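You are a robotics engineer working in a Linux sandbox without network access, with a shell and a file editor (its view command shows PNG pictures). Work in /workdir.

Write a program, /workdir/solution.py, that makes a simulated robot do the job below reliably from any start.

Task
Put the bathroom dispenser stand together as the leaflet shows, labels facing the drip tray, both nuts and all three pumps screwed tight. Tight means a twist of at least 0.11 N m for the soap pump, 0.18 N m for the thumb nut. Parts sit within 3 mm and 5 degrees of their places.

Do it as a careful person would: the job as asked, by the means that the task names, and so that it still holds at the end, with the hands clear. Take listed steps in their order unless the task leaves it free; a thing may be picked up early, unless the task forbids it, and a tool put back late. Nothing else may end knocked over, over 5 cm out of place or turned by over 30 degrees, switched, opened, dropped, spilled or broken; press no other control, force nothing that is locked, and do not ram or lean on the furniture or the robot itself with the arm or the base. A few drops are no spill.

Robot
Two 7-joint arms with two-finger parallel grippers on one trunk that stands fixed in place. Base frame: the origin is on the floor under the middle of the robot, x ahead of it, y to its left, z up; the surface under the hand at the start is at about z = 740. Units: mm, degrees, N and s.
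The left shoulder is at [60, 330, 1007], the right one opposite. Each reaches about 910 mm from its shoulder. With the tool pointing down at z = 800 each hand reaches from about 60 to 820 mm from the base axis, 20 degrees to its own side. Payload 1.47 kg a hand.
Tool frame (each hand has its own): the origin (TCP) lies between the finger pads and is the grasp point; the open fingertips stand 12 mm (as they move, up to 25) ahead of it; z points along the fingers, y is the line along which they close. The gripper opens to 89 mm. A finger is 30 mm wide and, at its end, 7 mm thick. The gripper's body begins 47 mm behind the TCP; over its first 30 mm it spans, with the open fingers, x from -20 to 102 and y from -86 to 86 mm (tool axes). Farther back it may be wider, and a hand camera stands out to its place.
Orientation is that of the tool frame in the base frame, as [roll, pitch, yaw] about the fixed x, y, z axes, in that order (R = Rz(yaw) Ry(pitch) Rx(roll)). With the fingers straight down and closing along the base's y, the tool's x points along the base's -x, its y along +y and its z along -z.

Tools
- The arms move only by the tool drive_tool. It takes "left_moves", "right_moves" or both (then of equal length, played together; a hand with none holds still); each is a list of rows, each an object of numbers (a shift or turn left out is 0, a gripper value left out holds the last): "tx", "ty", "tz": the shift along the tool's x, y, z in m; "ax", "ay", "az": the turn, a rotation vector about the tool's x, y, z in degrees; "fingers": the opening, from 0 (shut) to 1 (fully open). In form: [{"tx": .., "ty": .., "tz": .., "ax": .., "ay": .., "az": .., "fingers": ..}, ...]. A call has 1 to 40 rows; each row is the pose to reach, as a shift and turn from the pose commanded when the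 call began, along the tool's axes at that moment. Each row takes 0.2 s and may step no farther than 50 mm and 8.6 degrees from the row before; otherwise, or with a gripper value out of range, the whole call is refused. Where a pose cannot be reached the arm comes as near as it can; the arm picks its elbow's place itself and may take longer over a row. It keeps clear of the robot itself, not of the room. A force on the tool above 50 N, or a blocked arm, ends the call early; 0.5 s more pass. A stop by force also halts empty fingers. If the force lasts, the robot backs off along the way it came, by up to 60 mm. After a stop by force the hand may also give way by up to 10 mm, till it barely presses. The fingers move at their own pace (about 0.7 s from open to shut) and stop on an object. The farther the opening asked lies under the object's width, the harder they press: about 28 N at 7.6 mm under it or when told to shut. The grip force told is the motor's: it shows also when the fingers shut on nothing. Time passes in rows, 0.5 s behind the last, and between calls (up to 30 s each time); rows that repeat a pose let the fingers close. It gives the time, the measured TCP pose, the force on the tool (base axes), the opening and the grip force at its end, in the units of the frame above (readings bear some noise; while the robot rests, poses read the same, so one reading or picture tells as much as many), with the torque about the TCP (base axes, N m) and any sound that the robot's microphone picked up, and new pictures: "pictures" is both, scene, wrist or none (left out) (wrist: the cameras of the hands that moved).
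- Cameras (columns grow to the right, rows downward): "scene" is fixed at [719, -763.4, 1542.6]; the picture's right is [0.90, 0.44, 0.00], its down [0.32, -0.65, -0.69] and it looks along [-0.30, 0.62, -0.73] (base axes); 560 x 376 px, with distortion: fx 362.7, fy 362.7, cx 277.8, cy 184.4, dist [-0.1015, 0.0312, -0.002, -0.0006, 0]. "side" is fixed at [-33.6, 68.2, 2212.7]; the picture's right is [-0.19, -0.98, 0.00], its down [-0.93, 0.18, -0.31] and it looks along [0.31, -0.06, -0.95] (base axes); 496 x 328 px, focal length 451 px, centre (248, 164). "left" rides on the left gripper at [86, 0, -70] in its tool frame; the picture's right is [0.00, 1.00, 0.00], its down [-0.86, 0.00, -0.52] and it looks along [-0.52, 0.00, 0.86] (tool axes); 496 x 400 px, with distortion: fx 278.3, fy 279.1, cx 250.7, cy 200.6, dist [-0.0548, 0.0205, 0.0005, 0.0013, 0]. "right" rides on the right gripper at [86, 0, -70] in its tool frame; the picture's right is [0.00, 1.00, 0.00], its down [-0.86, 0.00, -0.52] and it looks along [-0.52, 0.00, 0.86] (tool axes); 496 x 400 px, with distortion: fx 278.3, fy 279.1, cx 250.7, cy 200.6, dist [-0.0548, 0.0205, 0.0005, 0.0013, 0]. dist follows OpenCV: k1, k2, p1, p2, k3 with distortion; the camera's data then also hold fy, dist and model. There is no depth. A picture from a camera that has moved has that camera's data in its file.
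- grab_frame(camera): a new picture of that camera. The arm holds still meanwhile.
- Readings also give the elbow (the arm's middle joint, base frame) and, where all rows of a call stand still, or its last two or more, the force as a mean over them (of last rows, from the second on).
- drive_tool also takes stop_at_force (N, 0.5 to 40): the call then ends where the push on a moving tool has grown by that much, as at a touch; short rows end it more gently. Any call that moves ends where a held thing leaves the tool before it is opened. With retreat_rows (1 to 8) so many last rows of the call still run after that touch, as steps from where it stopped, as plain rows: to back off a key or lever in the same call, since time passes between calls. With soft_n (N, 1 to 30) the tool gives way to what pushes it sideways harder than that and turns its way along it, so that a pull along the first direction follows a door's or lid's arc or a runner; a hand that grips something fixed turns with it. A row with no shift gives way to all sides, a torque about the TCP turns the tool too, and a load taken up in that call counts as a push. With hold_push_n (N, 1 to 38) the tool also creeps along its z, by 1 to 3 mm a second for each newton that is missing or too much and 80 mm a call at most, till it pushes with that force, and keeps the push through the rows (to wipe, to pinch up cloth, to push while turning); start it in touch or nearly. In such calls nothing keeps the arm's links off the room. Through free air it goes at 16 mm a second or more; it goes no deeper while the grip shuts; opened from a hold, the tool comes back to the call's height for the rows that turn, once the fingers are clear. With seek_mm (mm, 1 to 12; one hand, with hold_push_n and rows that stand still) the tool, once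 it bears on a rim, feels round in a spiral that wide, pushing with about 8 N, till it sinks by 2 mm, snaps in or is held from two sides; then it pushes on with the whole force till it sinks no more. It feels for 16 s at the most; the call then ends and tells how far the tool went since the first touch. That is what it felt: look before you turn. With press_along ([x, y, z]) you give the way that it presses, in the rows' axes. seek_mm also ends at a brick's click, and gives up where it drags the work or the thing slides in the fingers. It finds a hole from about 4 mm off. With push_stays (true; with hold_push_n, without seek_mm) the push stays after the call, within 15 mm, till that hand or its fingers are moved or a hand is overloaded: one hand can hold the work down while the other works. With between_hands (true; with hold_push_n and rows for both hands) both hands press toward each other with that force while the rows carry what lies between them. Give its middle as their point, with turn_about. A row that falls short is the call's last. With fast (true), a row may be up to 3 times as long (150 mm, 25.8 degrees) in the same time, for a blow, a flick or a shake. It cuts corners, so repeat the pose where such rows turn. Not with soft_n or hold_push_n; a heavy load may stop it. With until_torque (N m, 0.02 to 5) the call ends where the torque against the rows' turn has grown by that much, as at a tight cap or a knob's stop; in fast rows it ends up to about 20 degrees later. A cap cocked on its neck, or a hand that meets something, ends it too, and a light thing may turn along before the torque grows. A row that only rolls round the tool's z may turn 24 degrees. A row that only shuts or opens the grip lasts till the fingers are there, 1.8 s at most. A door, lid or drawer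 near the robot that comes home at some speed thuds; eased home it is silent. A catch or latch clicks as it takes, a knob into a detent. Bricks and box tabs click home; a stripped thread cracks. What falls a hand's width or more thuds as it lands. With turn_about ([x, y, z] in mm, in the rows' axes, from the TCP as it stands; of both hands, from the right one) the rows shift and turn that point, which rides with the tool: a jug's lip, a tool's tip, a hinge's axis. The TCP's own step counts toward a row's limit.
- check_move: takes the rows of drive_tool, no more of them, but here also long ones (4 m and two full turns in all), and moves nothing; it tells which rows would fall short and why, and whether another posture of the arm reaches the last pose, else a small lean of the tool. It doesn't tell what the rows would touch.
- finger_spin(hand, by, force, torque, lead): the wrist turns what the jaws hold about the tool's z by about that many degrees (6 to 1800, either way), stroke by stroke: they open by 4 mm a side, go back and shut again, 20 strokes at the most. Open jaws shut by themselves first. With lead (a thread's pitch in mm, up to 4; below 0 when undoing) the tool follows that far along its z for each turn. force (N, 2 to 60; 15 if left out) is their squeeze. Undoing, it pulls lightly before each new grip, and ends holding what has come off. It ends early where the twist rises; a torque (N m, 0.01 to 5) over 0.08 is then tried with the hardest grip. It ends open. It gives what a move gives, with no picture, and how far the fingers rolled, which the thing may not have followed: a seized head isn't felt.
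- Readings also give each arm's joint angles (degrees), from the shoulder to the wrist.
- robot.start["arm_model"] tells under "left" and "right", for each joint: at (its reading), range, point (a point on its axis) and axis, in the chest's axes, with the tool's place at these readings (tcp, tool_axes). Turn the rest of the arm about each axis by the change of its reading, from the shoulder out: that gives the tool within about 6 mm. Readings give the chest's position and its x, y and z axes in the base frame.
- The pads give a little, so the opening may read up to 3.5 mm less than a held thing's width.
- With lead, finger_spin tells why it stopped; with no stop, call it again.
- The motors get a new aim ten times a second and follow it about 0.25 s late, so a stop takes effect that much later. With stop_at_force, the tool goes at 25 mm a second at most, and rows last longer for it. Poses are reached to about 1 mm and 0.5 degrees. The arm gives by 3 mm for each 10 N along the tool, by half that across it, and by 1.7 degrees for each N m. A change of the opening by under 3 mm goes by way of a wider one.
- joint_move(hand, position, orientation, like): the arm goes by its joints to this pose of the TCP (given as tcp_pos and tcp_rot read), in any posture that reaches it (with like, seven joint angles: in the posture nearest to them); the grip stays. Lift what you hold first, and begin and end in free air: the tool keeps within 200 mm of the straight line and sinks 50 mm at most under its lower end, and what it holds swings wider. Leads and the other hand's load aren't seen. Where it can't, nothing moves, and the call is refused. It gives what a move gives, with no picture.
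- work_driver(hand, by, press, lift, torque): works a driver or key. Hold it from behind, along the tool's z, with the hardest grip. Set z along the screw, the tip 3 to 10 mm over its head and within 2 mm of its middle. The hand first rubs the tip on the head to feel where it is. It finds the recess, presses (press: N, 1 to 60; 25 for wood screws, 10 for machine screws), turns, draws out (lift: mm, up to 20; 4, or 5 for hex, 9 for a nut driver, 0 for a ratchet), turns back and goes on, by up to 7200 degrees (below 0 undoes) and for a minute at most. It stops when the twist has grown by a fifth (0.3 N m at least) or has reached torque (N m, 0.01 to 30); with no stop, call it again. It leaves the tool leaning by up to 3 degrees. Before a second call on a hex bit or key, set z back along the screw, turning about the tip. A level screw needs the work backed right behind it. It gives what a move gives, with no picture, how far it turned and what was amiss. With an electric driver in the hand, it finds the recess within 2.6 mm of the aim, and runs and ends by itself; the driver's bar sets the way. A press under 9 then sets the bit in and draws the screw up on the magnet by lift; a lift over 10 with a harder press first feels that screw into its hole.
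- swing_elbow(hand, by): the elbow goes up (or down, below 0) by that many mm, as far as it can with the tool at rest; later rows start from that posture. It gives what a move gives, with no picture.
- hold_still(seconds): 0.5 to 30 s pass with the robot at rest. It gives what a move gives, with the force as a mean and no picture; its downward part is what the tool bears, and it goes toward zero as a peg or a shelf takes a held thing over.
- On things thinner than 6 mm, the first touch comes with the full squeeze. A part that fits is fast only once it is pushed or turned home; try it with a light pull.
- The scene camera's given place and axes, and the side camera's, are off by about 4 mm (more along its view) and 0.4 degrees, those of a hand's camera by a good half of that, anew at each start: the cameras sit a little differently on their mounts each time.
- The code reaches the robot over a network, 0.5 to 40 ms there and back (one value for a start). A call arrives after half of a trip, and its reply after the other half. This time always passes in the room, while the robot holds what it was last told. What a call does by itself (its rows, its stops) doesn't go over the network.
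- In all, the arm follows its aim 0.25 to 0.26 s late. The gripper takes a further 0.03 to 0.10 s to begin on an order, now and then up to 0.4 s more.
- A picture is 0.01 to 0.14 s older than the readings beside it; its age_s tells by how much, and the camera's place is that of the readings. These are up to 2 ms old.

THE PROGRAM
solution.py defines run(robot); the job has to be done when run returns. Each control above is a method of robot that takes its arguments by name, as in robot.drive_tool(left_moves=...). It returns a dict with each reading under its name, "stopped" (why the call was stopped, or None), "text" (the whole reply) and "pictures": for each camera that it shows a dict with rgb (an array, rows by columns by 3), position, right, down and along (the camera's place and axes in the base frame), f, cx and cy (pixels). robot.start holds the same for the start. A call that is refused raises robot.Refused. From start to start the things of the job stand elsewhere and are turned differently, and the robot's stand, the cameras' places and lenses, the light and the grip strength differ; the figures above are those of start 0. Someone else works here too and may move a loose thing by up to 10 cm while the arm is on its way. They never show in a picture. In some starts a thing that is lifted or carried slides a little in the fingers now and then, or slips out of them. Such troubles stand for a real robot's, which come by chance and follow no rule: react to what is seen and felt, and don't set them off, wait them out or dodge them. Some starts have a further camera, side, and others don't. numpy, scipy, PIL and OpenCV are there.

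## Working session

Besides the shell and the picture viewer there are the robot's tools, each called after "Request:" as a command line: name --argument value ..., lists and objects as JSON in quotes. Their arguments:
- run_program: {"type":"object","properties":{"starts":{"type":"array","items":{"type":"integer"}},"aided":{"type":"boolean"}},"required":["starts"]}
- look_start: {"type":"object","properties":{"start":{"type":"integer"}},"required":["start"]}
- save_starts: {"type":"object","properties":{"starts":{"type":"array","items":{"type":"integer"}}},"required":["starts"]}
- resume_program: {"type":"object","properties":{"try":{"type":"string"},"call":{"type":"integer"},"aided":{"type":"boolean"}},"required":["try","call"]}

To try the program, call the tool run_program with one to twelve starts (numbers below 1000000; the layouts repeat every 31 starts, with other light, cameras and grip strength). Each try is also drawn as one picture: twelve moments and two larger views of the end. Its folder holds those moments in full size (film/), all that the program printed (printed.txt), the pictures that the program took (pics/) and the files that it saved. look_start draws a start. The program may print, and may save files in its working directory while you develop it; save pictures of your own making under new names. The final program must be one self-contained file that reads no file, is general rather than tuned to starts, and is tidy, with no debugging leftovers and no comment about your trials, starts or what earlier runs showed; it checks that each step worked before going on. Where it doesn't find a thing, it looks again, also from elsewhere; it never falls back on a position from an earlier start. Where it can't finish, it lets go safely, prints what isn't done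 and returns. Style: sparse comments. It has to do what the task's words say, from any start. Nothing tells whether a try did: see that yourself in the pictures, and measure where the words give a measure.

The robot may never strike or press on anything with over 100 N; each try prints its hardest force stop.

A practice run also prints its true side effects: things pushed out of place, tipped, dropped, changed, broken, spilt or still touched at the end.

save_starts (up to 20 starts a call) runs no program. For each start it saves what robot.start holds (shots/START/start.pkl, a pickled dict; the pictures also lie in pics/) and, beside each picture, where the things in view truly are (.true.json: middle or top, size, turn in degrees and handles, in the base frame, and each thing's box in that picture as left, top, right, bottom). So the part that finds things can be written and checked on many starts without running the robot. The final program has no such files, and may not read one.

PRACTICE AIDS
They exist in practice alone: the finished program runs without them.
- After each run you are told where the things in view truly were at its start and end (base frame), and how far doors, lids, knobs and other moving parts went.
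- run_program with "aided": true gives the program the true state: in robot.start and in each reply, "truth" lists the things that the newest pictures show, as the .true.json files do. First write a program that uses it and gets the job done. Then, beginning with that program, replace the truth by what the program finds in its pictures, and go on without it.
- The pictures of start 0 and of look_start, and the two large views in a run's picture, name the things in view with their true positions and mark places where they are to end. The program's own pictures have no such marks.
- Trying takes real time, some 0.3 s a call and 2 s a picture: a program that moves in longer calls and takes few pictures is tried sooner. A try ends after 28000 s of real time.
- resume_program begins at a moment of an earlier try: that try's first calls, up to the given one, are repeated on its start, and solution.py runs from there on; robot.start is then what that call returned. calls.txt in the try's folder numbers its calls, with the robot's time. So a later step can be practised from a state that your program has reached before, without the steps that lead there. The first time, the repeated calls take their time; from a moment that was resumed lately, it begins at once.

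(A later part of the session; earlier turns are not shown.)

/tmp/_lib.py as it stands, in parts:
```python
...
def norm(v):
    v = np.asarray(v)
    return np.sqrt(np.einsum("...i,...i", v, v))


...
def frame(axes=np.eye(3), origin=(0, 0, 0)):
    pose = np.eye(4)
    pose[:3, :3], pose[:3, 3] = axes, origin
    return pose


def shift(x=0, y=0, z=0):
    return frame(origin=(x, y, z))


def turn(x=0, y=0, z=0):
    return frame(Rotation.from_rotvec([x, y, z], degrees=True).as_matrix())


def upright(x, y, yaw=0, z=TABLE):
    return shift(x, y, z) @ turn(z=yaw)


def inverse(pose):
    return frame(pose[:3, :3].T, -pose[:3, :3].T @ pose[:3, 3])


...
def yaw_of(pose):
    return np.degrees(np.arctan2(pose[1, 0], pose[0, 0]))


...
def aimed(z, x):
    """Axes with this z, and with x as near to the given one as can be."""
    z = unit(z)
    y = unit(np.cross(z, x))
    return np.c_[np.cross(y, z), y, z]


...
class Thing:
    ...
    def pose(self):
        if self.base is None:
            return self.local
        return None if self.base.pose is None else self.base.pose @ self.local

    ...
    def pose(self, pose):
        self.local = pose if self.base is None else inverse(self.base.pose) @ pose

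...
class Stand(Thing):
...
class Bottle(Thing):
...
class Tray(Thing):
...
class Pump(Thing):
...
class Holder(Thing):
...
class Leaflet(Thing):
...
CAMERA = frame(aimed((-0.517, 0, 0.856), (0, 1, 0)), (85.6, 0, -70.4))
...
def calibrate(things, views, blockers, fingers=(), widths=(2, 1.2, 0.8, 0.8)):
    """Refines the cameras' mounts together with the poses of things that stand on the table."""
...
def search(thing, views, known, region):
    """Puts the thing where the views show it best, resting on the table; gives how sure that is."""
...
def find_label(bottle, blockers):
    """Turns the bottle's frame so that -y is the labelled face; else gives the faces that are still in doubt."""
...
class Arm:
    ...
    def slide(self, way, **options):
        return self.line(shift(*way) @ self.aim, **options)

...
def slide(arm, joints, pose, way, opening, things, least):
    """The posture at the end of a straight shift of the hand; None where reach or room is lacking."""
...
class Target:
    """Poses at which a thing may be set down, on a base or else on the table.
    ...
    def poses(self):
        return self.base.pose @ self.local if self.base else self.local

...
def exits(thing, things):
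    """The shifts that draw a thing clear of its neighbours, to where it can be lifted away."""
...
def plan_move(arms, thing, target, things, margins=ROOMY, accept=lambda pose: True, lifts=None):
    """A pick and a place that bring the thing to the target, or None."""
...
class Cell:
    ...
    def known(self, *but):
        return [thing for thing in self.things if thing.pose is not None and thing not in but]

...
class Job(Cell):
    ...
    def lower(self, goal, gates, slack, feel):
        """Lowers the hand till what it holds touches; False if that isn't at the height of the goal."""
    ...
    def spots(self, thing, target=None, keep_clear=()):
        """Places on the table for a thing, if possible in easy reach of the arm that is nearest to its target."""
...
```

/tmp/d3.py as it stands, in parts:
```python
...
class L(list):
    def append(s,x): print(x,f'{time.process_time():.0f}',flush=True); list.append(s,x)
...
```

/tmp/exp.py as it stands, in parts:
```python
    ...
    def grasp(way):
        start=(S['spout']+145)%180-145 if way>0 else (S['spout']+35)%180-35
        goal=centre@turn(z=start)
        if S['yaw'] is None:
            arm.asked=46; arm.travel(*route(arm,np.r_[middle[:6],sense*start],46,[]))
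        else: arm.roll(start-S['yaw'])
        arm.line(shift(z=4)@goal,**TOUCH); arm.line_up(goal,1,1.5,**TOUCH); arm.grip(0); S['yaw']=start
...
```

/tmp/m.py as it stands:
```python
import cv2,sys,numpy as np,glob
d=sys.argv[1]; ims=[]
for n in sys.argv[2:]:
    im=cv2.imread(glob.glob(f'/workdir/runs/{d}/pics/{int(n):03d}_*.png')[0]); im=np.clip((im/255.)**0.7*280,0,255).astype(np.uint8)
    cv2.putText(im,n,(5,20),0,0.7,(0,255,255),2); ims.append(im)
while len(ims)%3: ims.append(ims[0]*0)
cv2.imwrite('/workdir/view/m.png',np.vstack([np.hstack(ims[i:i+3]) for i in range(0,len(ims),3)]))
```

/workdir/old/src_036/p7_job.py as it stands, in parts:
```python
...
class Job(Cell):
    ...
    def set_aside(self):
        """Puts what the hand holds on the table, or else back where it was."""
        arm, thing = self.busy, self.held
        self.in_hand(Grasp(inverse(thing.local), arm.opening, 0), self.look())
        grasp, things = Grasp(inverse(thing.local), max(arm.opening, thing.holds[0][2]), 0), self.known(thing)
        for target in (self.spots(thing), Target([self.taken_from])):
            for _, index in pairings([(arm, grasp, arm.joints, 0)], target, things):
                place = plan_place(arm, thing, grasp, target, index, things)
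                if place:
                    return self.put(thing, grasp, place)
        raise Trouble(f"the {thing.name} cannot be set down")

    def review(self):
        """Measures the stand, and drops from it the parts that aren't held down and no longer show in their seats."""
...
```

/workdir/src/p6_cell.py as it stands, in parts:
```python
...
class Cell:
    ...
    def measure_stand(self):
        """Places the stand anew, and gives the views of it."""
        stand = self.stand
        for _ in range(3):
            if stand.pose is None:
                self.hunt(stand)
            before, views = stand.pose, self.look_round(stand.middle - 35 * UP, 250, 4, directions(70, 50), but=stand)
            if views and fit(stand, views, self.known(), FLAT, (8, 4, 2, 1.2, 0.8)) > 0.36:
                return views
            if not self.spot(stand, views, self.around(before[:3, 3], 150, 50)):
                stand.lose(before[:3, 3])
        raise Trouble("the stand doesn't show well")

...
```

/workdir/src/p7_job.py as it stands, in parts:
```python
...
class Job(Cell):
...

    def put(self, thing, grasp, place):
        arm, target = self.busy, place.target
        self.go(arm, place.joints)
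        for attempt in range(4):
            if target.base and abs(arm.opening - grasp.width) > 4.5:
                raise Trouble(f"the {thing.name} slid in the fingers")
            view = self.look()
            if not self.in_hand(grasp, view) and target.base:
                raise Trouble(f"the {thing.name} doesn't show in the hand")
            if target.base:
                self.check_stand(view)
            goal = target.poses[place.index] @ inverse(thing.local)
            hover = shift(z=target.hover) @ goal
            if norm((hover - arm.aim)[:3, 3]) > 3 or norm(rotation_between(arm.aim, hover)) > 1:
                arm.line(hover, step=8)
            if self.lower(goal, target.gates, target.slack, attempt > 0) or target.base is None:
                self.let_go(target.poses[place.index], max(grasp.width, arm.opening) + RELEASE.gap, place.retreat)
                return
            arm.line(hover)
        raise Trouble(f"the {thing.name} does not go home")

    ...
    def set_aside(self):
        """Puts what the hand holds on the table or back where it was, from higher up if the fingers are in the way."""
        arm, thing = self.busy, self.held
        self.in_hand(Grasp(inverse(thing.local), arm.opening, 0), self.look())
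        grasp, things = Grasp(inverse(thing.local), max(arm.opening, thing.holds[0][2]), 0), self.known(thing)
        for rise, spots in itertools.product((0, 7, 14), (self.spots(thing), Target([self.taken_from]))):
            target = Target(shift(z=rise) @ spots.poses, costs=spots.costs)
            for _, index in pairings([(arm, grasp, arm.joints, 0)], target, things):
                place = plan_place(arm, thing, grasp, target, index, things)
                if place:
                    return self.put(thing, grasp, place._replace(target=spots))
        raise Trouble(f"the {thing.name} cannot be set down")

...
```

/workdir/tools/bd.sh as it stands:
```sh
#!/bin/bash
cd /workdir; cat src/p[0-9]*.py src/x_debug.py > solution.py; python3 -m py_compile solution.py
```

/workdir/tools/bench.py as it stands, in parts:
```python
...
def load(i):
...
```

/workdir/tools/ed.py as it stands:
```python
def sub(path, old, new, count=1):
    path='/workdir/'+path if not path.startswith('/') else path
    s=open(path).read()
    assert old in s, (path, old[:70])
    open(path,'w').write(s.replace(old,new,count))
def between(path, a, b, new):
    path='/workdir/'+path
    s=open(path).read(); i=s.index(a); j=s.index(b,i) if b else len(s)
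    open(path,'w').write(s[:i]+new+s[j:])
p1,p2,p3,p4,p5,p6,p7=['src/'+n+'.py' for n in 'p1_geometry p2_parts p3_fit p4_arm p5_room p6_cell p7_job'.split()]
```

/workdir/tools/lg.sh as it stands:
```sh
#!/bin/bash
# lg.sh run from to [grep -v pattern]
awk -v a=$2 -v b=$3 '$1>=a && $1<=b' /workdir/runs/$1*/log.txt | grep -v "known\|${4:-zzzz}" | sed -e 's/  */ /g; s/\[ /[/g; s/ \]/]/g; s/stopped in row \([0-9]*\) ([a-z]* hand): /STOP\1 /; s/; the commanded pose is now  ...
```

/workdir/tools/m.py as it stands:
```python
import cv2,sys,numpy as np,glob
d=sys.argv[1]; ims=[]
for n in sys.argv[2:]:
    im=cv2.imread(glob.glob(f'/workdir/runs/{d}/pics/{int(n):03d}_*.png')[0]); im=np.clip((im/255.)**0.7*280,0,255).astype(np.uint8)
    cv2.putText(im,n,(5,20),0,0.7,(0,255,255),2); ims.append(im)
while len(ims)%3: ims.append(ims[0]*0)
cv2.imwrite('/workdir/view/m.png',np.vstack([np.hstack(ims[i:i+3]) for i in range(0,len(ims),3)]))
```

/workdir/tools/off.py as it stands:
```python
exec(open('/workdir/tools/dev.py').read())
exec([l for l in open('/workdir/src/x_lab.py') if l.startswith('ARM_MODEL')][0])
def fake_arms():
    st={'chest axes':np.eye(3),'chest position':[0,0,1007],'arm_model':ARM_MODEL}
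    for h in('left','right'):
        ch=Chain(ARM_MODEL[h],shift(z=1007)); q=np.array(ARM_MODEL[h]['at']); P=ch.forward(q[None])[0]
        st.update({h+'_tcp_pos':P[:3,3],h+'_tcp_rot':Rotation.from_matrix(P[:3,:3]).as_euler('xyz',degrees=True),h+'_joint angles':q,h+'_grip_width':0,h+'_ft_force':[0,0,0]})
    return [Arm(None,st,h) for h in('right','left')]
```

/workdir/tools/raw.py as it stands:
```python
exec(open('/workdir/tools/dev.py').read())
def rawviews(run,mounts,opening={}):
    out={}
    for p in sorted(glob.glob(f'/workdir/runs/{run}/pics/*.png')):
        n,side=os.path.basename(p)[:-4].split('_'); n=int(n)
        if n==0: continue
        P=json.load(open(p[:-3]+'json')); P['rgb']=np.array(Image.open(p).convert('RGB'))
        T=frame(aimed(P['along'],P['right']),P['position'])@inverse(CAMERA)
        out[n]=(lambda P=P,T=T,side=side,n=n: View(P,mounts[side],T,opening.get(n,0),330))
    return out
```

```bash
cd /workdir; cat > /tmp/e.py <<'E'
exec(open('/workdir/tools/ed.py').read())
sub(p6,'FLAT, (8, 4, 2, 1.2, 0.8)) > 0.36','FLAT, (8, 4, 2, 1.2, 0.8) * 3) > 0.36')
sub(p7,'''            if self.lower(goal, target.gates, target.slack, attempt > 0) or target.base is None:
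''','''            home = self.lower(goal, target.gates, target.slack, attempt > 0)
            if home or target.base is None or self.stuck(grasp):
''')
sub(p7,'''    def put(self, thing, grasp, place):''','''    def stuck(self, grasp):
        """Lifts the held thing; if it stays behind, what the fingers have shut on instead is set down again."""
        arm = self.busy
        arm.slide(20 * UP, step=10)
        stayed = abs(arm.opening - grasp.width) > 4.5
        if stayed:
            arm.slide(-20 * UP, **TOUCH)
        return stayed

    def put(self, thing, grasp, place):''')
sub(p7,'''            target = Target(shift(z=rise) @ spots.poses, costs=spots.costs)
''','''            target = Target(shift(z=rise) @ spots.poses, gates=(100,), costs=spots.costs)
''')
sub(p7,'''                    return self.put(thing, grasp, place._replace(target=spots))
''','''                    self.put(thing, grasp, place)
                    thing.pose = spots.poses[index]
                    return
''')
E
python3 /tmp/e.py; cat > /tmp/t.py <<'E'
exec(open('/workdir/tools/raw.py').read())
M={'left': np.array([-1.91, -2.86,  0.81,  0.  ,  0.14, -0.1 ]), 'right': np.array([ 0.59,  1.82, -0.08,  0.34,  0.11, -0.05])}
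R=rawviews('038_start1030',M)
S=Stand(); vs=[R[n]() for n in (63,66,68,71)]
rng=np.random.default_rng(1); t=time.time()
for i in range(60):
    d=rng.normal([0,0,-3],[12,12,8]); S.pose=upright(609+d[0],60+d[1],41.5+d[2],TABLE)
    a=fit(S,vs,[S],FLAT,(8,4,2,1.2,.8)*3)
    if abs(yaw_of(S.pose)-41.57)>0.05 or norm(S.pose[:2,3]-(608.7,60.4))>.3: print(d,round(a,2),S.pose[:2,3],yaw_of(S.pose))
print(time.time()-t)
E
export OMP_NUM_THREADS=1 OPENBLAS_NUM_THREADS=1; python3 /tmp/t.py; cat runs/038_start102[36]/printed.txt | cut -c1-200; grep -h " fit .* stand" runs/0[23]*/log.txt | awk '{print $4}' | sort | uniq -c | tr -s ' ' | tr '\n' ';'
```

```text
[-32.53 -22.67  -4.4 ] 0.29 [579.29  34.34] 41.56430742786449
[ -3.11  12.67 -21.01] 0.39 [604.1   63.61] 38.93568967741896
[ 18.29 -18.3  -22.73] 0.17 [627.62  39.33] 23.575832291320687
37.53276252746582
the body wash cannot be taken
the fingers missed the thumb nut
the fingers missed the soap pump
 3 0.00; 1 0.08; 1 0.22; 1 0.37; 1 0.38; 1 0.40; 1 0.41; 2 0.42; 1 0.44; 1 0.45; 2 0.47; 1 0.48; 4 0.51; 2 0.52; 3 0.53; 2 0.54; 3 0.55; 3 0.56; 7 0.57; 6 0.58; 9 0.59; 10 0.60; 10 0.61; 13 0.62; 17 0.63; 10 0.64; 10 0.65; 7 0.66; 11 0.67; 9 0.68; 9 0.69; 4 0.70; 7 0.71; 4 0.72; 2 0.73; 3 0.74; 1 0.75; 3 0.76; 1 0.78; 1 0.79; 1 0.82; 1 0.88;
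```

```bash
cd /workdir; sed -i 's/(8, 4, 2, 1.2, 0.8) \* 3)/(8, 4, 2, 1.2, 0.8) * 5)/' src/p6_cell.py; tools/bd.sh; grep -c "fingers missed" runs/03[1-7]*/printed.txt | grep -v ":0"; cat runs/03[1-7]*/printed.txt | grep "^the " | sort | uniq -c | sort -rn | head -30; ls -d runs/03[1-7]* | wc -l
```

```text
runs/031_start131/printed.txt:1
runs/032_start155/printed.txt:1
runs/033_start173/printed.txt:1
      6 the lock bar slipped out
      5 the soap pump slipped out
      4 the soap pump is nowhere to be seen
      4 the right arm was stopped on its way
      4 the pump holder is not back in its place
      4 the lock bar cannot be set down
      4 the conditioner slipped out
      3 the soap pump does not go home
      3 the soap pump did not stay on its thread
      3 the soap pump cannot be taken
      3 the fingers did not get to the soap pump
      2 the thumb nut slipped out
      2 the stand is not where it was
      2 the soap pump did not come up with the hand
      2 the shampoo slipped out
      2 the fingers missed the thumb nut
      2 the drip tray does not sit in its place
      2 the body wash slipped out
      1 the soap pump doesn't show in the hand
      1 the soap pump cannot be set down
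      1 the shampoo slid in the fingers
      1 the shampoo does not sit in its place
      1 the lock bar does not go home
      1 the left arm was stopped on its way
      1 the label of the conditioner faces the wrong way
      1 the fingers missed the drip tray
      1 the fingers did not get to the drip tray
      1 the drip tray slipped out
44
```

Request:
run_program --starts '[1030,1026,1027,226,227]' --aided true

```text
start 1030: the program ran to its end; ended at 1169 s after 726 calls; force stops 0; side effects: none; picture: runs/041_start1030/film.png
truly, at the start (base frame, mm): dispenser stand middle [630.0, -56.0, 803.0], turned -2.0 degrees; shampoo bottle middle [424.0, 84.0, 798.0], turned 27.0 degrees; conditioner bottle middle [575.0, 506.0, 798.0], turned -171.0 degrees; body wash bottle middle [371.0, 173.0, 798.0], turned -65.0 degrees; lock bar middle [547.0, 284.0, 757.0], turned -97.0 degrees; drip tray middle [495.0, -227.0, 748.0], turned -82.0 degrees; soap pump middle [525.0, -266.0, 758.0], turned 81.0 degrees; soap pump middle [531.0, -328.0, 766.0], turned 60.0 degrees; soap pump middle [902.0, -194.0, 758.0], turned -34.0 degrees; thumb nut middle [441.0, -36.0, 749.0], turned 127.0 degrees; thumb nut middle [333.0, -116.0, 749.0], turned 26.0 degrees; pump holder middle [638.0, -275.0, 779.0], turned -113.0 degrees; bar rest middle [547.0, 284.0, 747.0], turned -97.0 degrees
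truly, at the end (base frame, mm): dispenser stand middle [609.0, 61.0, 803.0], turned 41.0 degrees; shampoo bottle middle [543.0, 31.0, 810.0], turned 41.0 degrees; conditioner bottle middle [595.0, 77.0, 810.0], turned 41.0 degrees; body wash bottle middle [648.0, 124.0, 810.0], turned 40.0 degrees; lock bar middle [595.0, 77.0, 851.0], turned -139.0 degrees; drip tray middle [629.0, 37.0, 760.0], turned 41.0 degrees; soap pump middle [549.0, 24.0, 845.0], turned 41.0 degrees; soap pump middle [601.0, 69.0, 845.0], turned 41.0 degrees; soap pump middle [654.0, 116.0, 845.0], turned 40.0 degrees; thumb nut middle [499.0, -5.0, 863.0], turned 87.0 degrees; thumb nut middle [690.0, 160.0, 863.0], turned 75.0 degrees
g0:91 d37:36 i56:35 i80:26 i99:42 i124:41 i154:29 f176:162 f282:138 f367:172 f475:133 f564:243 t1169 cpu125 mem584

start 1026: the program ran to its end; ended at 1039 s after 637 calls; force stops 0; side effects: none; picture: runs/041_start1026/film.png
truly, at the start (base frame, mm): dispenser stand middle [614.0, 58.0, 803.0], turned -87.0 degrees; shampoo bottle middle [593.0, 260.0, 798.0], turned -12.0 degrees; conditioner bottle middle [449.0, 212.0, 798.0], turned 42.0 degrees; body wash bottle middle [454.0, 87.0, 798.0], turned -162.0 degrees; lock bar middle [655.0, 413.0, 757.0], turned -91.0 degrees; drip tray middle [519.0, -321.0, 748.0], turned -99.0 degrees; soap pump middle [804.0, 244.0, 759.0], turned -91.0 degrees; soap pump middle [714.0, -19.0, 758.0], turned 77.0 degrees; soap pump middle [574.0, -380.0, 752.0], turned -7.0 degrees; thumb nut middle [498.0, -24.0, 749.0], turned 34.0 degrees; thumb nut middle [817.0, -226.0, 749.0], turned -93.0 degrees
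truly, at the end (base frame, mm): dispenser stand middle [614.0, 58.0, 803.0], turned -87.0 degrees; shampoo bottle middle [633.0, 130.0, 810.0], turned -87.0 degrees; conditioner bottle middle [636.0, 60.0, 810.0], turned -87.0 degrees; body wash bottle middle [640.0, -10.0, 810.0], turned -87.0 degrees; lock bar middle [635.0, 59.0, 851.0], turned -87.0 degrees; drip tray middle [583.0, 58.0, 760.0], turned -87.0 degrees; soap pump middle [626.0, 60.0, 845.0], turned -87.0 degrees; soap pump middle [622.0, 130.0, 845.0], turned -87.0 degrees; soap pump middle [629.0, -11.0, 845.0], turned -87.0 degrees; thumb nut middle [630.0, 185.0, 863.0], turned 40.0 degrees; thumb nut middle [642.0, -66.0, 863.0], turned 177.0 degrees
the fingers missed the soap pump
g0:88 i35:37 i54:34 i77:33 i100:27 i118:28 f137:132 f220:151 f312:177 f422:12 r429:18 f439:146 f539:132 t1039 cpu113 mem593

start 1027: the program ran to its end; ended at 1173 s after 711 calls; force stops 0; side effects: none; picture: runs/041_start1027/film.png
truly, at the start (base frame, mm): dispenser stand middle [671.0, 110.0, 803.0], turned -4.0 degrees; shampoo bottle middle [551.0, 434.0, 798.0], turned 136.0 degrees; conditioner bottle middle [511.0, 240.0, 798.0], turned 17.0 degrees; body wash bottle middle [641.0, 301.0, 798.0], turned 43.0 degrees; lock bar middle [757.0, 389.0, 757.0], turned -108.0 degrees; drip tray middle [556.0, -195.0, 748.0], turned -14.0 degrees; soap pump middle [497.0, -303.0, 752.0], turned -32.0 degrees; soap pump middle [693.0, 46.0, 766.0], turned 67.0 degrees; soap pump middle [632.0, -261.0, 758.0], turned 118.0 degrees; thumb nut middle [717.0, -2.0, 749.0], turned -151.0 degrees; thumb nut middle [639.0, -295.0, 749.0], turned -36.0 degrees
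truly, at the end (base frame, mm): dispenser stand middle [609.0, 145.0, 803.0], turned 11.0 degrees; shampoo bottle middle [536.0, 153.0, 810.0], turned 11.0 degrees; conditioner bottle middle [605.0, 166.0, 810.0], turned 11.0 degrees; body wash bottle middle [674.0, 179.0, 810.0], turned 11.0 degrees; lock bar middle [605.0, 166.0, 851.0], turned -169.0 degrees; drip tray middle [614.0, 115.0, 760.0], turned 11.0 degrees; soap pump middle [676.0, 169.0, 845.0], turned 12.0 degrees; soap pump middle [538.0, 143.0, 845.0], turned 11.0 degrees; soap pump middle [606.0, 156.0, 845.0], turned 10.0 degrees; thumb nut middle [481.0, 142.0, 863.0], turned -165.0 degrees; thumb nut middle [728.0, 190.0, 863.0], turned -13.0 degrees
the drip tray slipped out
g0:86 d32:65 i66:13 r72:34 i90:47 i109:40 i137:29 i158:27 i176:31 f201:185 f317:193 f434:138 f522:137 f612:126 t1173 cpu128 mem587

start 226: the program ran to its end; ended at 1068 s after 657 calls; force stops 0; side effects: none; picture: runs/041_start226/film.png
truly, at the start (base frame, mm): dispenser stand middle [662.0, -130.0, 803.0], turned 176.0 degrees; shampoo bottle middle [602.0, 333.0, 798.0], turned -125.0 degrees; conditioner bottle middle [518.0, 217.0, 798.0], turned 173.0 degrees; body wash bottle middle [653.0, 75.0, 798.0], turned 113.0 degrees; lock bar middle [706.0, 261.0, 757.0], turned -96.0 degrees; drip tray middle [449.0, -346.0, 748.0], turned -101.0 degrees; soap pump middle [614.0, -391.0, 763.0], turned -68.0 degrees; soap pump middle [462.0, -137.0, 758.0], turned 124.0 degrees; soap pump middle [535.0, -443.0, 758.0], turned -117.0 degrees; thumb nut middle [823.0, -338.0, 749.0], turned -163.0 degrees; thumb nut middle [415.0, -143.0, 749.0], turned -77.0 degrees; pump holder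 middle [682.0, -360.0, 779.0], turned -90.0 degrees
truly, at the end (base frame, mm): dispenser stand middle [565.0, -101.0, 803.0], turned 169.0 degrees; shampoo bottle middle [630.0, -137.0, 810.0], turned 169.0 degrees; conditioner bottle middle [560.0, -122.0, 810.0], turned 169.0 degrees; body wash bottle middle [492.0, -110.0, 810.0], turned 168.0 degrees; lock bar middle [561.0, -123.0, 851.0], turned 168.0 degrees; drip tray middle [572.0, -71.0, 760.0], turned -11.0 degrees; soap pump middle [562.0, -112.0, 845.0], turned 169.0 degrees; soap pump middle [494.0, -100.0, 845.0], turned 169.0 degrees; thumb nut middle [684.0, -148.0, 863.0], turned -167.0 degrees; thumb nut middle [437.0, -98.0, 863.0], turned -111.0 degrees
g0:87 d33:73 i69:63 i105:41 i134:32 i158:29 i177:30 f197:161 f298:137 f385:125 f468:120 f550:148 t1068 cpu110 mem575

start 227: the program ran to its end; ended at 965 s after 618 calls; force stops 0; side effects: none; picture: runs/041_start227/film.png
truly, at the start (base frame, mm): dispenser stand middle [656.0, -60.0, 803.0], turned -179.0 degrees; shampoo bottle middle [503.0, 246.0, 798.0], turned 173.0 degrees; conditioner bottle middle [432.0, 99.0, 798.0], turned 164.0 degrees; body wash bottle middle [646.0, 49.0, 798.0], turned 130.0 degrees; lock bar middle [606.0, 306.0, 757.0], turned -89.0 degrees; drip tray middle [401.0, -498.0, 748.0], turned -142.0 degrees; soap pump middle [340.0, -325.0, 752.0], turned -8.0 degrees; soap pump middle [627.0, -635.0, 752.0], turned 121.0 degrees; soap pump middle [534.0, -407.0, 770.0], turned 110.0 degrees; thumb nut middle [451.0, -179.0, 749.0], turned 65.0 degrees; thumb nut middle [378.0, -273.0, 749.0], turned -90.0 degrees; pump holder middle [563.0, -363.0, 779.0], turned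 -89.0 degrees
truly, at the end (base frame, mm): dispenser stand middle [566.0, -99.0, 803.0], turned 172.0 degrees; shampoo bottle middle [632.0, -131.0, 810.0], turned 171.0 degrees; conditioner bottle middle [563.0, -122.0, 810.0], turned 172.0 degrees; body wash bottle middle [493.0, -111.0, 810.0], turned 172.0 degrees; lock bar middle [564.0, -122.0, 851.0], turned 172.0 degrees; drip tray middle [571.0, -69.0, 760.0], turned -8.0 degrees; soap pump middle [565.0, -112.0, 845.0], turned 171.0 degrees; soap pump middle [495.0, -101.0, 845.0], turned 171.0 degrees; soap pump middle [634.0, -121.0, 845.0], turned 169.0 degrees; thumb nut middle [688.0, -139.0, 863.0], turned 98.0 degrees; thumb nut middle [438.0, -103.0, 863.0], turned -91.0 degrees
g0:84 d32:31 i49:35 i74:30 i95:26 i114:41 i141:30 f163:131 f241:150 f341:144 f437:121 f522:124 t965 cpu101 mem558
```

```bash
cd /workdir; grep "= trim_spout" runs/041_start226/log.txt | cut -c1-170; W=190 tools/lg.sh 041_start1026 422 452 "look\|support\|evidence\| fit \|install\|in_seat" | sed 's/q\[[^]]*\]//' | grep -v "> . d[0-9][0-9]" | head -60; for r in 1026 1027; do grep -h "take thumb\|plan_step thumb" runs/041_start$r/log.txt | cut -c1-230; done
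```

```text
 468  776.7   = trim_spout  soap pump [ 631.2 -128.1  845.4] yaw169.8 tilt0.0 | true [632.0, -127.0, 845.0] 169.0 0 err[-0.8 -1.1  0.4]  
 550  896.8   = trim_spout  soap pump [ 561.9 -113.6  845.2] yaw169.7 tilt0.0 | true [562.0, -112.0, 845.0] 169.0 0 err[-0.1 -1.6  0.2]  
 647 1044.4   = trim_spout  soap pump [ 493.9 -100.1  845.5] yaw168.7 tilt0.0 | true [494.0, -100.0, 845.0] 169.0 0 err[-0.1 -0.1  0.5]  
 422 706.3 make_sure soap pump [623 131.9 845.4] yaw-99.3 | true [622.0, 130.0, 845.0] -87.0 0 err[1 1.9 0.4] is not all the way down
 422 706.3 settle_upright 0.43 soap pump [623.6 129.8 844.9] yaw-87.4 | true [622.0, 130.0, 845.0] -87.0 0 err[1.6 -0.2 -0.1]
 422 706.3 = make_sure soap pump [623.6 129.8 844.9] yaw-87.4 | true [622.0, 130.0, 845.0] -87.0 0 err[1.6 -0.2 -0.1] 
 422 706.3 = spout_error -0.20 soap pump [623.6 129.8 844.9] yaw-87.4 | true [622.0, 130.0, 845.0] -87.0 0 err[1.6 -0.2 -0.1] 
 422 706.3 = trim_spout soap pump [623.6 129.8 844.9] yaw-87.4 | true [622.0, 130.0, 845.0] -87.0 0 err[1.6 -0.2 -0.1] 
 422 706.3 = fasten cpu9
 422 706.3 fasten
 422 706.3 bring soap pump [803.8 243.4 759.3] yaw-92.2 tilt102.5 | true [804.0, 244.0, 759.0] -91.0 102 err[-0.2 -0.6 0.3]
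 422 706.3 = plan_step soap pump [803.8 243.4 759.3] yaw-92.2 tilt102.5 | true [804.0, 244.0, 759.0] -91.0 102 err[-0.2 -0.6 0.3] 
 423 709.3 > l d9 [156.7 101.3 107.1 -26.2 9.4 -46.5] @[734 260.1 846.1]  F[-0.6 -0.1 -0.6] T[0.02, 0.01, -0.02] w36.8
 424 709.3 = confirm True soap pump [802.9 243.1 759.8] yaw-93.0 tilt101.5 | true [804.0, 244.0, 759.0] -91.0 102 err[-1.1 -0.9 0.8] 
 424 709.3 take soap pump [802.9 243.1 759.8] yaw-93.0 tilt101.5 | true [804.0, 244.0, 759.0] -91.0 102 err[-1.1 -0.9 0.8] pick(left w22.8 at[-20.7 12 93.5] z[0.9 -0.5 0] lift[0 0 45])
 425 713.3 > l d3 [-0.3 -1.1 68.5 -0.7 1.1 -0.2] {f6} @[756.1 262.8 780.8]  F[0.4 0.4 -0.7] T[0.01, -0.04, -0.01] w36.8
 426 714.0 > l d1 [0 -0.8 4.8 0 0 0] {f6} @[757.3 262.6 776.2]  F[-0.3 -0.2 -0.9] T[-0.01, 0.02, 0.02] w36.8
 427 714.9 > l d1 [0 0 0 0 0 0] @[756.8 262.5 775.9]  F[-0.2 -1.2 1.2] T[-0.04, -0.02, 0.0] w27.6
 428 716.7 > l d1 [0 0 0 0 0 0] @[756.9 262.7 776]  F[0.1 0.1 -0.7] T[0.03, -0.01, 0.02] w37.3
 429 718.0 > l d3 [0 0.8 -74.8 0 0 0] @[733.1 257.5 847.2]  F[0.4 0.6 -0.3] T[0.0, 0.02, -0.03] w37.3
 429 718.0 !! take the fingers missed the soap pump
 429 718.0 !! bring the fingers missed the soap pump
 429 718.0 !! fasten the fingers missed the soap pump
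 429 718.0 recover
 429 718.0 review
 429 718.0 measure_stand
 432 723.4 > l d8 [-91.3 -53.8 40.9 -10 39.1 28.9] @[561 -33.5 894]  F[0.7 0.5 -0.1] T[0.0, 0.01, 0.01] w0.0
 435 726.4 = measure_stand cpu3
 435 726.4 settle_upright 0.59 drip tray [581.8 58.1 760] yaw92.7 | true [583.0, 58.0, 760.0] -87.0 0 err[-1.2 0.1 0]
 435 726.4 = review cpu4
 435 726.4 hunt soap pump None
 435 726.4 inspect soap pump None 200
 436 732.0 > l d9 [102.7 -133.6 18 8.7 34.2 -29.2] @[715.4 193.4 915.7]  F[-0.5 -0.5 -0.5] T[0.01, 0.0, 0.0] w0.0
 439 735.7 = spot 1.64 soap pump [803.4 243.5 759.3] yaw-99.0 tilt102.0 | true [804.0, 244.0, 759.0] -98.0 102 err[-0.6 -0.5 0.3] cpu7
 439 735.7 = inspect True soap pump [803.4 243.5 759.3] yaw-99.0 tilt102.0 | true [804.0, 244.0, 759.0] -98.0 102 err[-0.6 -0.5 0.3] cpu8
 439 735.7 = hunt soap pump [803.4 243.5 759.3] yaw-99.0 tilt102.0 | true [804.0, 244.0, 759.0] -98.0 102 err[-0.6 -0.5 0.3] cpu8
 439 735.7 = recover cpu11
 439 735.7 draw_stand_near
 439 735.7 = draw_stand_near 
 439 735.7 fasten
 439 735.7 = fasten 
 439 735.7 fasten
 439 735.7 = fasten 
 439 735.7 fasten
 439 735.7 = fasten 
 439 735.7 fasten
 439 735.7 bring soap pump [803.4 243.5 759.3] yaw-99.0 tilt102.0 | true [804.0, 244.0, 759.0] -98.0 102 err[-0.6 -0.5 0.3]
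 439 735.7 = plan_step soap pump [803.4 243.5 759.3] yaw-99.0 tilt102.0 | true [804.0, 244.0, 759.0] -98.0 102 err[-0.6 -0.5 0.3] 
 440 744.9 > l d5 [23 -47.3 86.7 -17.4 5.7 -14.6] @[736.6 264.7 848]  F[-0.6 -0.5 -0.7] T[-0.02, -0.01, 0.0] w36.7
 441 744.9 = confirm True soap pump [803.5 243.4 759.2] yaw-100.9 tilt101.4 | true [804.0, 244.0, 759.0] -98.0 102 err[-0.5 -0.6 0.2] 
 441 744.9 take soap pump [803.5 243.4 759.2] yaw-100.9 tilt101.4 | true [804.0, 244.0, 759.0] -98.0 102 err[-0.5 -0.6 0.2] pick(left w22.8 at[-20.7 12 93.5] z[0.9 -0.5 0] lift[0 0 45])
 442 748.6 > l d3 [-0.4 0.2 69.7 0.4 0.6 0] {f6} @[758.9 266 781.5]  F[-0.9 0.9 0.2] T[-0.01, -0.01, 0.0] w36.7
 443 749.3 > l d1 [0.8 -0.6 5.4 0 0 0] {f6} @[759.5 266.6 776.5]  F[-0.7 -0.2 -0.1] T[0.01, 0.01, -0.01] w36.7
 444 750.2 > l d1 [0 0 0 0 0 0] @[759.3 266.7 776]  F[0 -0.3 -0.5] T[0.03, -0.03, 0.01] w23.8
 445 752.5 > l d2 [-8.9 10.2 -42.9 0 0 0] {f14} @[758.6 267 821.1]  F[0.4 -0.4 -0.2] T[0.02, 0.02, -0.02] w23.8
 445 752.5 = take soap pump [802.8 243.8 804.3] yaw-100.7 tilt101.4 | true [804.0, 244.0, 759.0] -98.0 102 err[-1.2 -0.2 45.3] 
 445 752.5 put soap pump [802.8 243.8 804.3] yaw-100.7 tilt101.4 | true [804.0, 244.0, 759.0] -98.0 102 err[-1.2 -0.2 45.3] grasp([-20.7 12 93.5] z[0.87, -0.5, -0.0]) place([636.1 60 800.6] 
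 447 758.4 = in_hand True soap pump [646.1 59.4 943.3] yaw73.9 tilt3.3 | true [647.0, 59.0, 942.0] 74.0 3 err[-0.9 0.4 1.3] [-10.1 -0.2 4.9] 
 447 758.4 = check_stand 
 448 759.5 > l d2 [10.1 1.5 1.3 3.4 -3.4 -0.1] @[620.8 43.2 1006.2]  F[0.8 0 -0.7] T[0.03, 0.0, 0.0] w23.8
 448 759.5 lower 3 False
 449 761.2 > l d2 [-28 0 1.7 0 0 0] {f6} @[621.5 42.3 979.4]  F[0.5 0.1 -0.2] T[-0.01, -0.02, 0.0] w23.8
 450 764.2 > l d3 [-62.9 0 3.7 0 0 0] {f6} @[621.1 42.4 916.6]  F[0.6 0.1 0.2] T[0.03, 0.0, 0.01] w23.8
 139  249.7    take thumb nut [498.1 -23.8 748.7] yaw0.0 tilt0.0 | true [498.0, -24.0, 749.0] 34.0 0 err[ 0.1  0.2 -0.3] pick(left w26.3 at[ 0.   0.  29.3] z[ 0.  0. -1.] lift[ 0.  0. 45.])
 224  390.6    take thumb nut [ 817.3 -226.2  748.7] yaw0.0 tilt0.0 | true [817.0, -226.0, 749.0] -93.0 0 err[ 0.3 -0.2 -0.3] pick(right w26.3 at[-5.7  0.  31.6] z[ 0.3 -0.  -1. ] lift[ 0.  0. 45.])
 238  410.7    take thumb nut [ 509.3 -131.2  748.7] yaw-30.0 tilt0.0 | true [509.0, -131.0, 749.0] -124.0 0 err[ 0.3 -0.2 -0.3] pick(right w26.3 at[ 0.   0.  29.3] z[ 0.  0. -1.] lift[ 0.  0. 45.])
 204  382.5    take thumb nut [717.7  -1.9 748.7] yaw-0.0 tilt0.0 | true [717.0, -2.0, 749.0] -151.0 0 err[ 0.7  0.1 -0.3] pick(right w26.3 at[-4.9 -2.8 31.6] z[ 0.2  0.1 -1. ] lift[ 0.  0. 45.])
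 218  411.7    take thumb nut [512.1 254.6 748.7] yaw30.0 tilt0.0 | true [512.0, 254.0, 749.0] -121.0 0 err[ 0.1  0.6 -0.3] pick(left w26.3 at[ 0.   0.  29.3] z[ 0.  0. -1.] lift[ 0.  0. 45.])
 320  566.3    take thumb nut [ 639.  -295.3  748.7] yaw-0.0 tilt0.0 | true [639.0, -295.0, 749.0] -36.0 0 err[-0.  -0.3 -0.3] pick(right w26.3 at[ 0.   0.  29.3] z[ 0.  0. -1.] lift[ 0.  0. 45.])
 334  592.7    take thumb nut [ 481.4 -136.6  748.7] yaw30.0 tilt0.0 | true [481.0, -136.0, 749.0] -5.0 0 err[ 0.4 -0.6 -0.3] pick(left w26.3 at[ 0.   0.  29.3] z[ 0.  0. -1.] lift[ 0.  0. 45.])
```

```bash
cd /workdir; cat > tools/pl.py <<'E'
exec(open('/workdir/tools/dev.py').read())
run,a,b=sys.argv[1],int(sys.argv[2]),int(sys.argv[3])
C=[l.split() for l in open(f'/workdir/runs/{run}/calls.txt') if 'grab_frame' in l]
ps=[p for p in sorted(glob.glob(f'/workdir/runs/{run}/pics/*.json'),key=lambda p:int(os.path.basename(p).split('_')[0])) if '/000_' not in p]
for c,p in zip(C,ps):
    if a<=int(c[0])<=b:
        P=json.load(open(p)); T=frame(aimed(P['along'],P['right']),P['position'])@inverse(CAMERA)
        print(c[0],c[1],os.path.basename(p)[:-5],T[:3,3].round(),end=' | ')
E
python3 tools/pl.py 038_start1027 170 400; echo; echo; python3 tools/pl.py 038_start1026 130 340;  echo; echo; python3 tools/pl.py 038_start1023 30 200
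```

```text
170 306.4 197_right [693. -12. 845.] | 177 318.4 205_right [508. 252. 818.] | 182 325.1 210_right [503. 239. 831.] | 186 335.3 215_left [512. 258. 842.] | 194 346.4 223_left [604. 144. 931.] | 197 350.5 226_left [513.  91. 892.] | 199 353.8 229_left [606. 143. 932.] | 201 356.8 231_left [512. 244. 932.] | 203 359.1 233_left [461. 169. 901.] | 205 362.1 235_left [502. 256. 932.] | 207 373.2 238_left [592. 284. 840.] | 212 382.3 243_left [478. 143. 936.] | 223 392.0 254_left [480. 145. 954.] | 225 395.6 257_left [448.  93. 997.] | 272 483.2 307_left [478. 145. 944.] | 274 486.8 309_left [447.  92. 988.] | 277 497.8 313_right [ 639. -295.  845.] | 283 509.5 319_right [ 480. -134.  814.] | 288 515.9 324_right [ 480. -135.  830.] | 291 525.6 328_left [ 477. -136.  845.] | 298 538.4 335_left [728. 191. 938.] | 315 553.5 353_left [726. 191. 951.] | 317 557.1 355_left [727. 309. 943.] | 374 655.0 415_left [726. 189. 943.] | 376 658.5 417_left [697. 139. 988.] | 378 661.8 419_left [484. -37. 846.] | 384 675.6 425_left [534. 171. 979.] | 395 689.9 437_left [575. 224. 962.] | 397 692.0 439_left [534. 185. 992.] | 

134 229.1 157_left [639. -11. 897.] | 137 234.0 160_left [579. -10. 935.] | 139 238.3 162_left [655. 412. 850.] | 145 249.9 169_left [634.  58. 924.] | 159 262.7 184_left [636.  60. 931.] | 161 266.2 186_left [577.  59. 976.] | 163 269.7 189_left [497. -25. 846.] | 170 280.9 196_left [629. 185. 936.] | 177 287.8 204_left [629. 184. 951.] | 179 290.8 206_left [631. 305. 942.] | 236 386.3 268_left [630. 184. 946.] | 238 389.6 270_left [601. 132. 987.] | 241 400.6 274_right [ 793. -226.  844.] | 248 412.7 281_right [614.  57. 934.] | 250 416.2 283_right [559.  58. 924.] | 252 420.0 286_right [615. -71. 953.] | 255 428.7 289_left [613.  57. 934.] | 257 432.8 291_left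 [ 728. -178.  902.] | 260 442.6 295_right [ 768. -314.  904.] | 262 452.4 297_right [ 802. -303.  844.] | 269 466.4 305_right [ 482. -105.  817.] | 274 472.6 310_right [ 489. -117.  830.] | 276 474.4 312_right [ 480. -100.  844.] | 282 484.4 318_right [643. -66. 939.] | 291 493.0 328_right [640. -65. 952.] | 293 496.4 330_right [ 641. -186.  942.] | 

33 84.0 042_right [ 568. -122.  926.] | 35 87.5 044_right [528. -92. 916.] | 37 90.5 047_right [ 624. -208.  886.] | 39 98.1 050_right [ 403. -348.  848.] | 45 111.0 058_right [562. -85. 834.] | 53 118.6 067_right [560. -90. 852.] | 55 121.8 069_right [ 573. -108.  897.] | 57 125.8 072_right [474.  84. 943.] | 60 128.9 075_right [447.  69. 902.] | 66 139.9 083_right [ 644. -121.  892.] | 78 151.6 096_right [ 644. -121.  902.] | 80 155.3 098_right [ 583. -120.  935.] | 84 168.4 103_left [325. 190. 901.] | 90 181.4 111_left [ 575. -138.  892.] | 100 191.4 122_left [ 578. -137.  900.] | 102 195.1 124_left [576. -78. 937.] | 104 200.9 126_left [571. -58. 926.] | 106 204.6 129_left [ 443. -116.  953.] | 108 206.9 131_left [ 571. -116.  934.] | 110 210.1 133_left [ 572. -114.  934.] | 112 214.9 135_left [347.  -3. 923.] | 114 218.3 138_left [329.  71. 924.] | 116 223.8 140_left [308.  33. 930.] | 118 227.1 142_left [311.  19. 930.] | 120 235.9 145_left [323.   5. 900.] | 126 251.4 152_left [ 510. -154.  892.] | 136 261.5 162_left [ 510. -158.  895.] | 139 266.0 166_left [510. -96. 934.] | 141 269.7 168_left [453. 269. 851.] | 147 281.9 175_left [ 544. -145.  925.] | 158 292.4 186_left [ 541. -149.  932.] | 160 295.9 188_left [577. -77. 975.] | 165 307.5 194_right [ 745. -367.  843.] | 172 318.7 202_right [ 694. -106.  935.] | 185 330.2 215_right [ 696. -102.  952.] | 187 333.4 217_right [ 698. -162.  997.] | 
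```

```bash
cd /workdir; python3 tools/m.py 038_start1027 210 215 238; cp view/m.png /tmp/a.png; python3 tools/m.py 038_start1023 126 135 145;  python3 -c "
import cv2,numpy as np
cv2.imwrite('/workdir/view/m.png',np.vstack([cv2.imread('/tmp/a.png'),cv2.imread('/workdir/view/m.png')]))"
```

```text
(no output)
```

View /workdir/view/m.png

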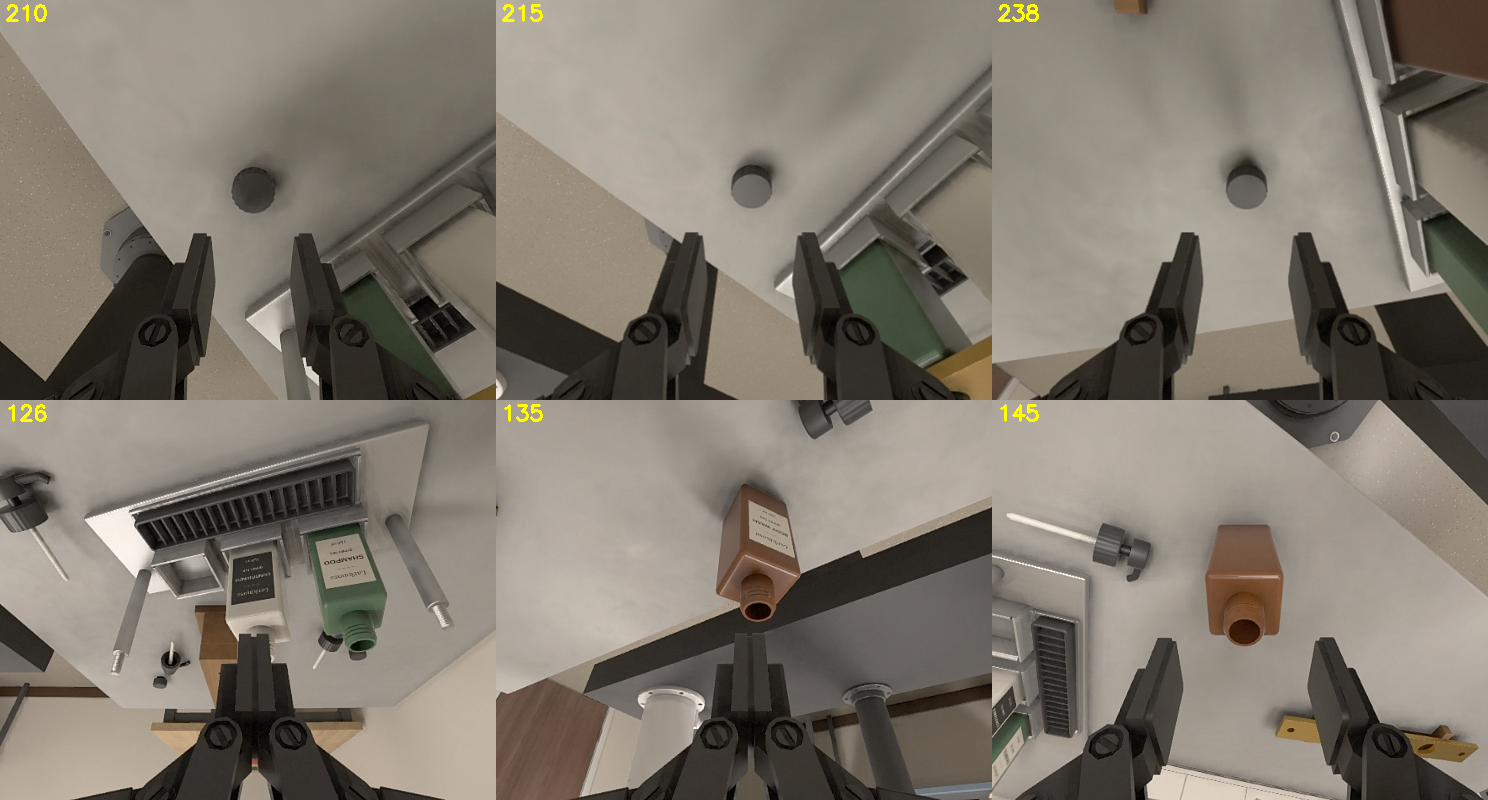

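```bash
cd /workdir; cat > /tmp/t.py <<'E'
exec(open('/workdir/tools/raw.py').read().replace(',330)',',440)'))
exec(open('/workdir/tools/off.py').read().split('\n',1)[1])
M={'left':np.zeros(6),'right':np.zeros(6)}
R=rawviews('038_start1023',M,{75:57,103:57})
ns=sorted(R); views=[R[n]() for n in ns[:8]]; close=[R[n]() for n in ns[8:14]]
T=[Leaflet(),Holder(),Bar(),Tray(),Stand(),Bottle("shampoo","green"),Bottle("conditioner","cream"),Bottle("body wash","brown")]
for t in T: print(t.name,round(search(t,views,[u for u in known(T) if u is not t],((600,1000),WHOLE_TABLE[1]) if t is T[0] else WHOLE_TABLE),2),t.middle,yaw_of(t.pose))
calibrate(T[1:],views,T,views[::4]); 
for t in [Pump(),Pump(),Pump(),Nut(),Nut()]:
    s=search(t,views,T,WHOLE_TABLE); print(t.name,round(s,2),t.pose is not None and t.middle)
    if s>t.sure: T.append(t)
calibrate([t for t in T[1:] if not isinstance(t,Pump)],views+close,T,close,(4,2,1.2,.8,.8))
b=T[7]; b.views=views+close; print(b.middle,find_label(b,T),b.label_found,yaw_of(b.pose))
pickle.dump([t.pose for t in T],open('/tmp/p.pkl','wb'))
print(exits(b,[t for t in T if t is not b]))
E
export OMP_NUM_THREADS=1 OPENBLAS_NUM_THREADS=1; python3 /tmp/t.py
```

```text
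leaflet 0.73 [786.18 248.04 837.24] -80.40502259743836
pump holder 0.41 [ 531.67 -360.33  779.  ] 90.01309149911677
lock bar 0.75 [442.51 298.72 757.  ] 109.02225097944856
drip tray 0.44 [ 403.23 -350.04  747.75] 80.19493209107004
stand 0.48 [ 571.17 -117.44  803.  ] -164.02061895927795
shampoo 0.58 [448.33  68.85 798.5 ] 52.790018489209906
conditioner 0.48 [326.09 186.37 798.5 ] 66.58971997573308
body wash 0.62 [321.97   3.54 798.5 ] 33.63126349952114
soap pump 0.67 [ 384.69 -109.97  758.27]
soap pump 0.65 [ 691.64 -329.74  759.12]
soap pump 0.58 [ 449.8  -364.78  756.18]
thumb nut 0.73 [ 747.26 -365.93  748.7 ]
thumb nut 0.65 [ 389.7 -489.7  748.7]
[322.87   4.58 798.5 ] [[ 0.54 -0.84 -0.  ]] True 32.400606946114515
[array([ 0.,  0., 45.])]
```

```bash
cd /workdir; cat > /tmp/t.py <<'E'
exec(open('/workdir/tools/off.py').read())
T=[Leaflet(),Holder(),Bar(),Tray(),Stand(),Bottle("shampoo","green"),Bottle("conditioner","cream"),Bottle("body wash","brown"),Pump(),Pump(),Pump(),Nut(),Nut()]
for t,p in zip(T,pickle.load(open('/tmp/p.pkl','rb'))): t.pose=p
S=T[4]; b=T[7]
T[3].pose=S.pose@shift(0,TRAY_ROW,PLATE); T[5].pose=S.pose@shift(-70,ROW,PLATE); T[6].pose=S.pose@shift(0,ROW,PLATE)
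arms=fake_arms(); things=[t for t in T if t is not b]
tg=Target([shift(70,ROW,PLATE)],S,(25,22),3)
p0=b.pose
for k in range(4):
  for d in (0,):
    b.pose=p0@turn(z=90*k); t=time.time(); m=plan_move(arms,b,tg,things); print(k,m is not None and (m[0].arm.side,m[0].grasp.pose[:3,2]),time.time()-t)
E
export OMP_NUM_THREADS=1 OPENBLAS_NUM_THREADS=1; python3 /tmp/t.py; sed -n '100,120p' runs/038_start1023/calls.txt | tr '\n' ';'; python3 tools/m.py 038_start1023 72 75 103 135 138 140
```

```text
0 ('left', array([ 0.,  0., -1.])) 0.34597158432006836
1 ('left', array([ 0.,  0., -1.])) 0.18681573867797852
2 ('right', array([ 0.,  0., -1.])) 0.1300344467163086
3 ('right', array([ 0.,  0., -1.])) 0.1389913558959961
100 191.4 s grab_frame;101 195.0 s drive_tool;102 195.1 s grab_frame;103 200.8 s drive_tool;104 200.9 s grab_frame;105 204.6 s drive_tool;106 204.6 s grab_frame;107 206.9 s drive_tool;108 206.9 s grab_frame;109 210.1 s drive_tool;110 210.1 s grab_frame;111 214.8 s drive_tool;112 214.9 s grab_frame;113 218.3 s drive_tool;114 218.3 s grab_frame;115 223.8 s drive_tool;116 223.8 s grab_frame;117 227.0 s drive_tool;118 227.1 s grab_frame;119 235.9 s drive_tool;120 235.9 s grab_frame;
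```

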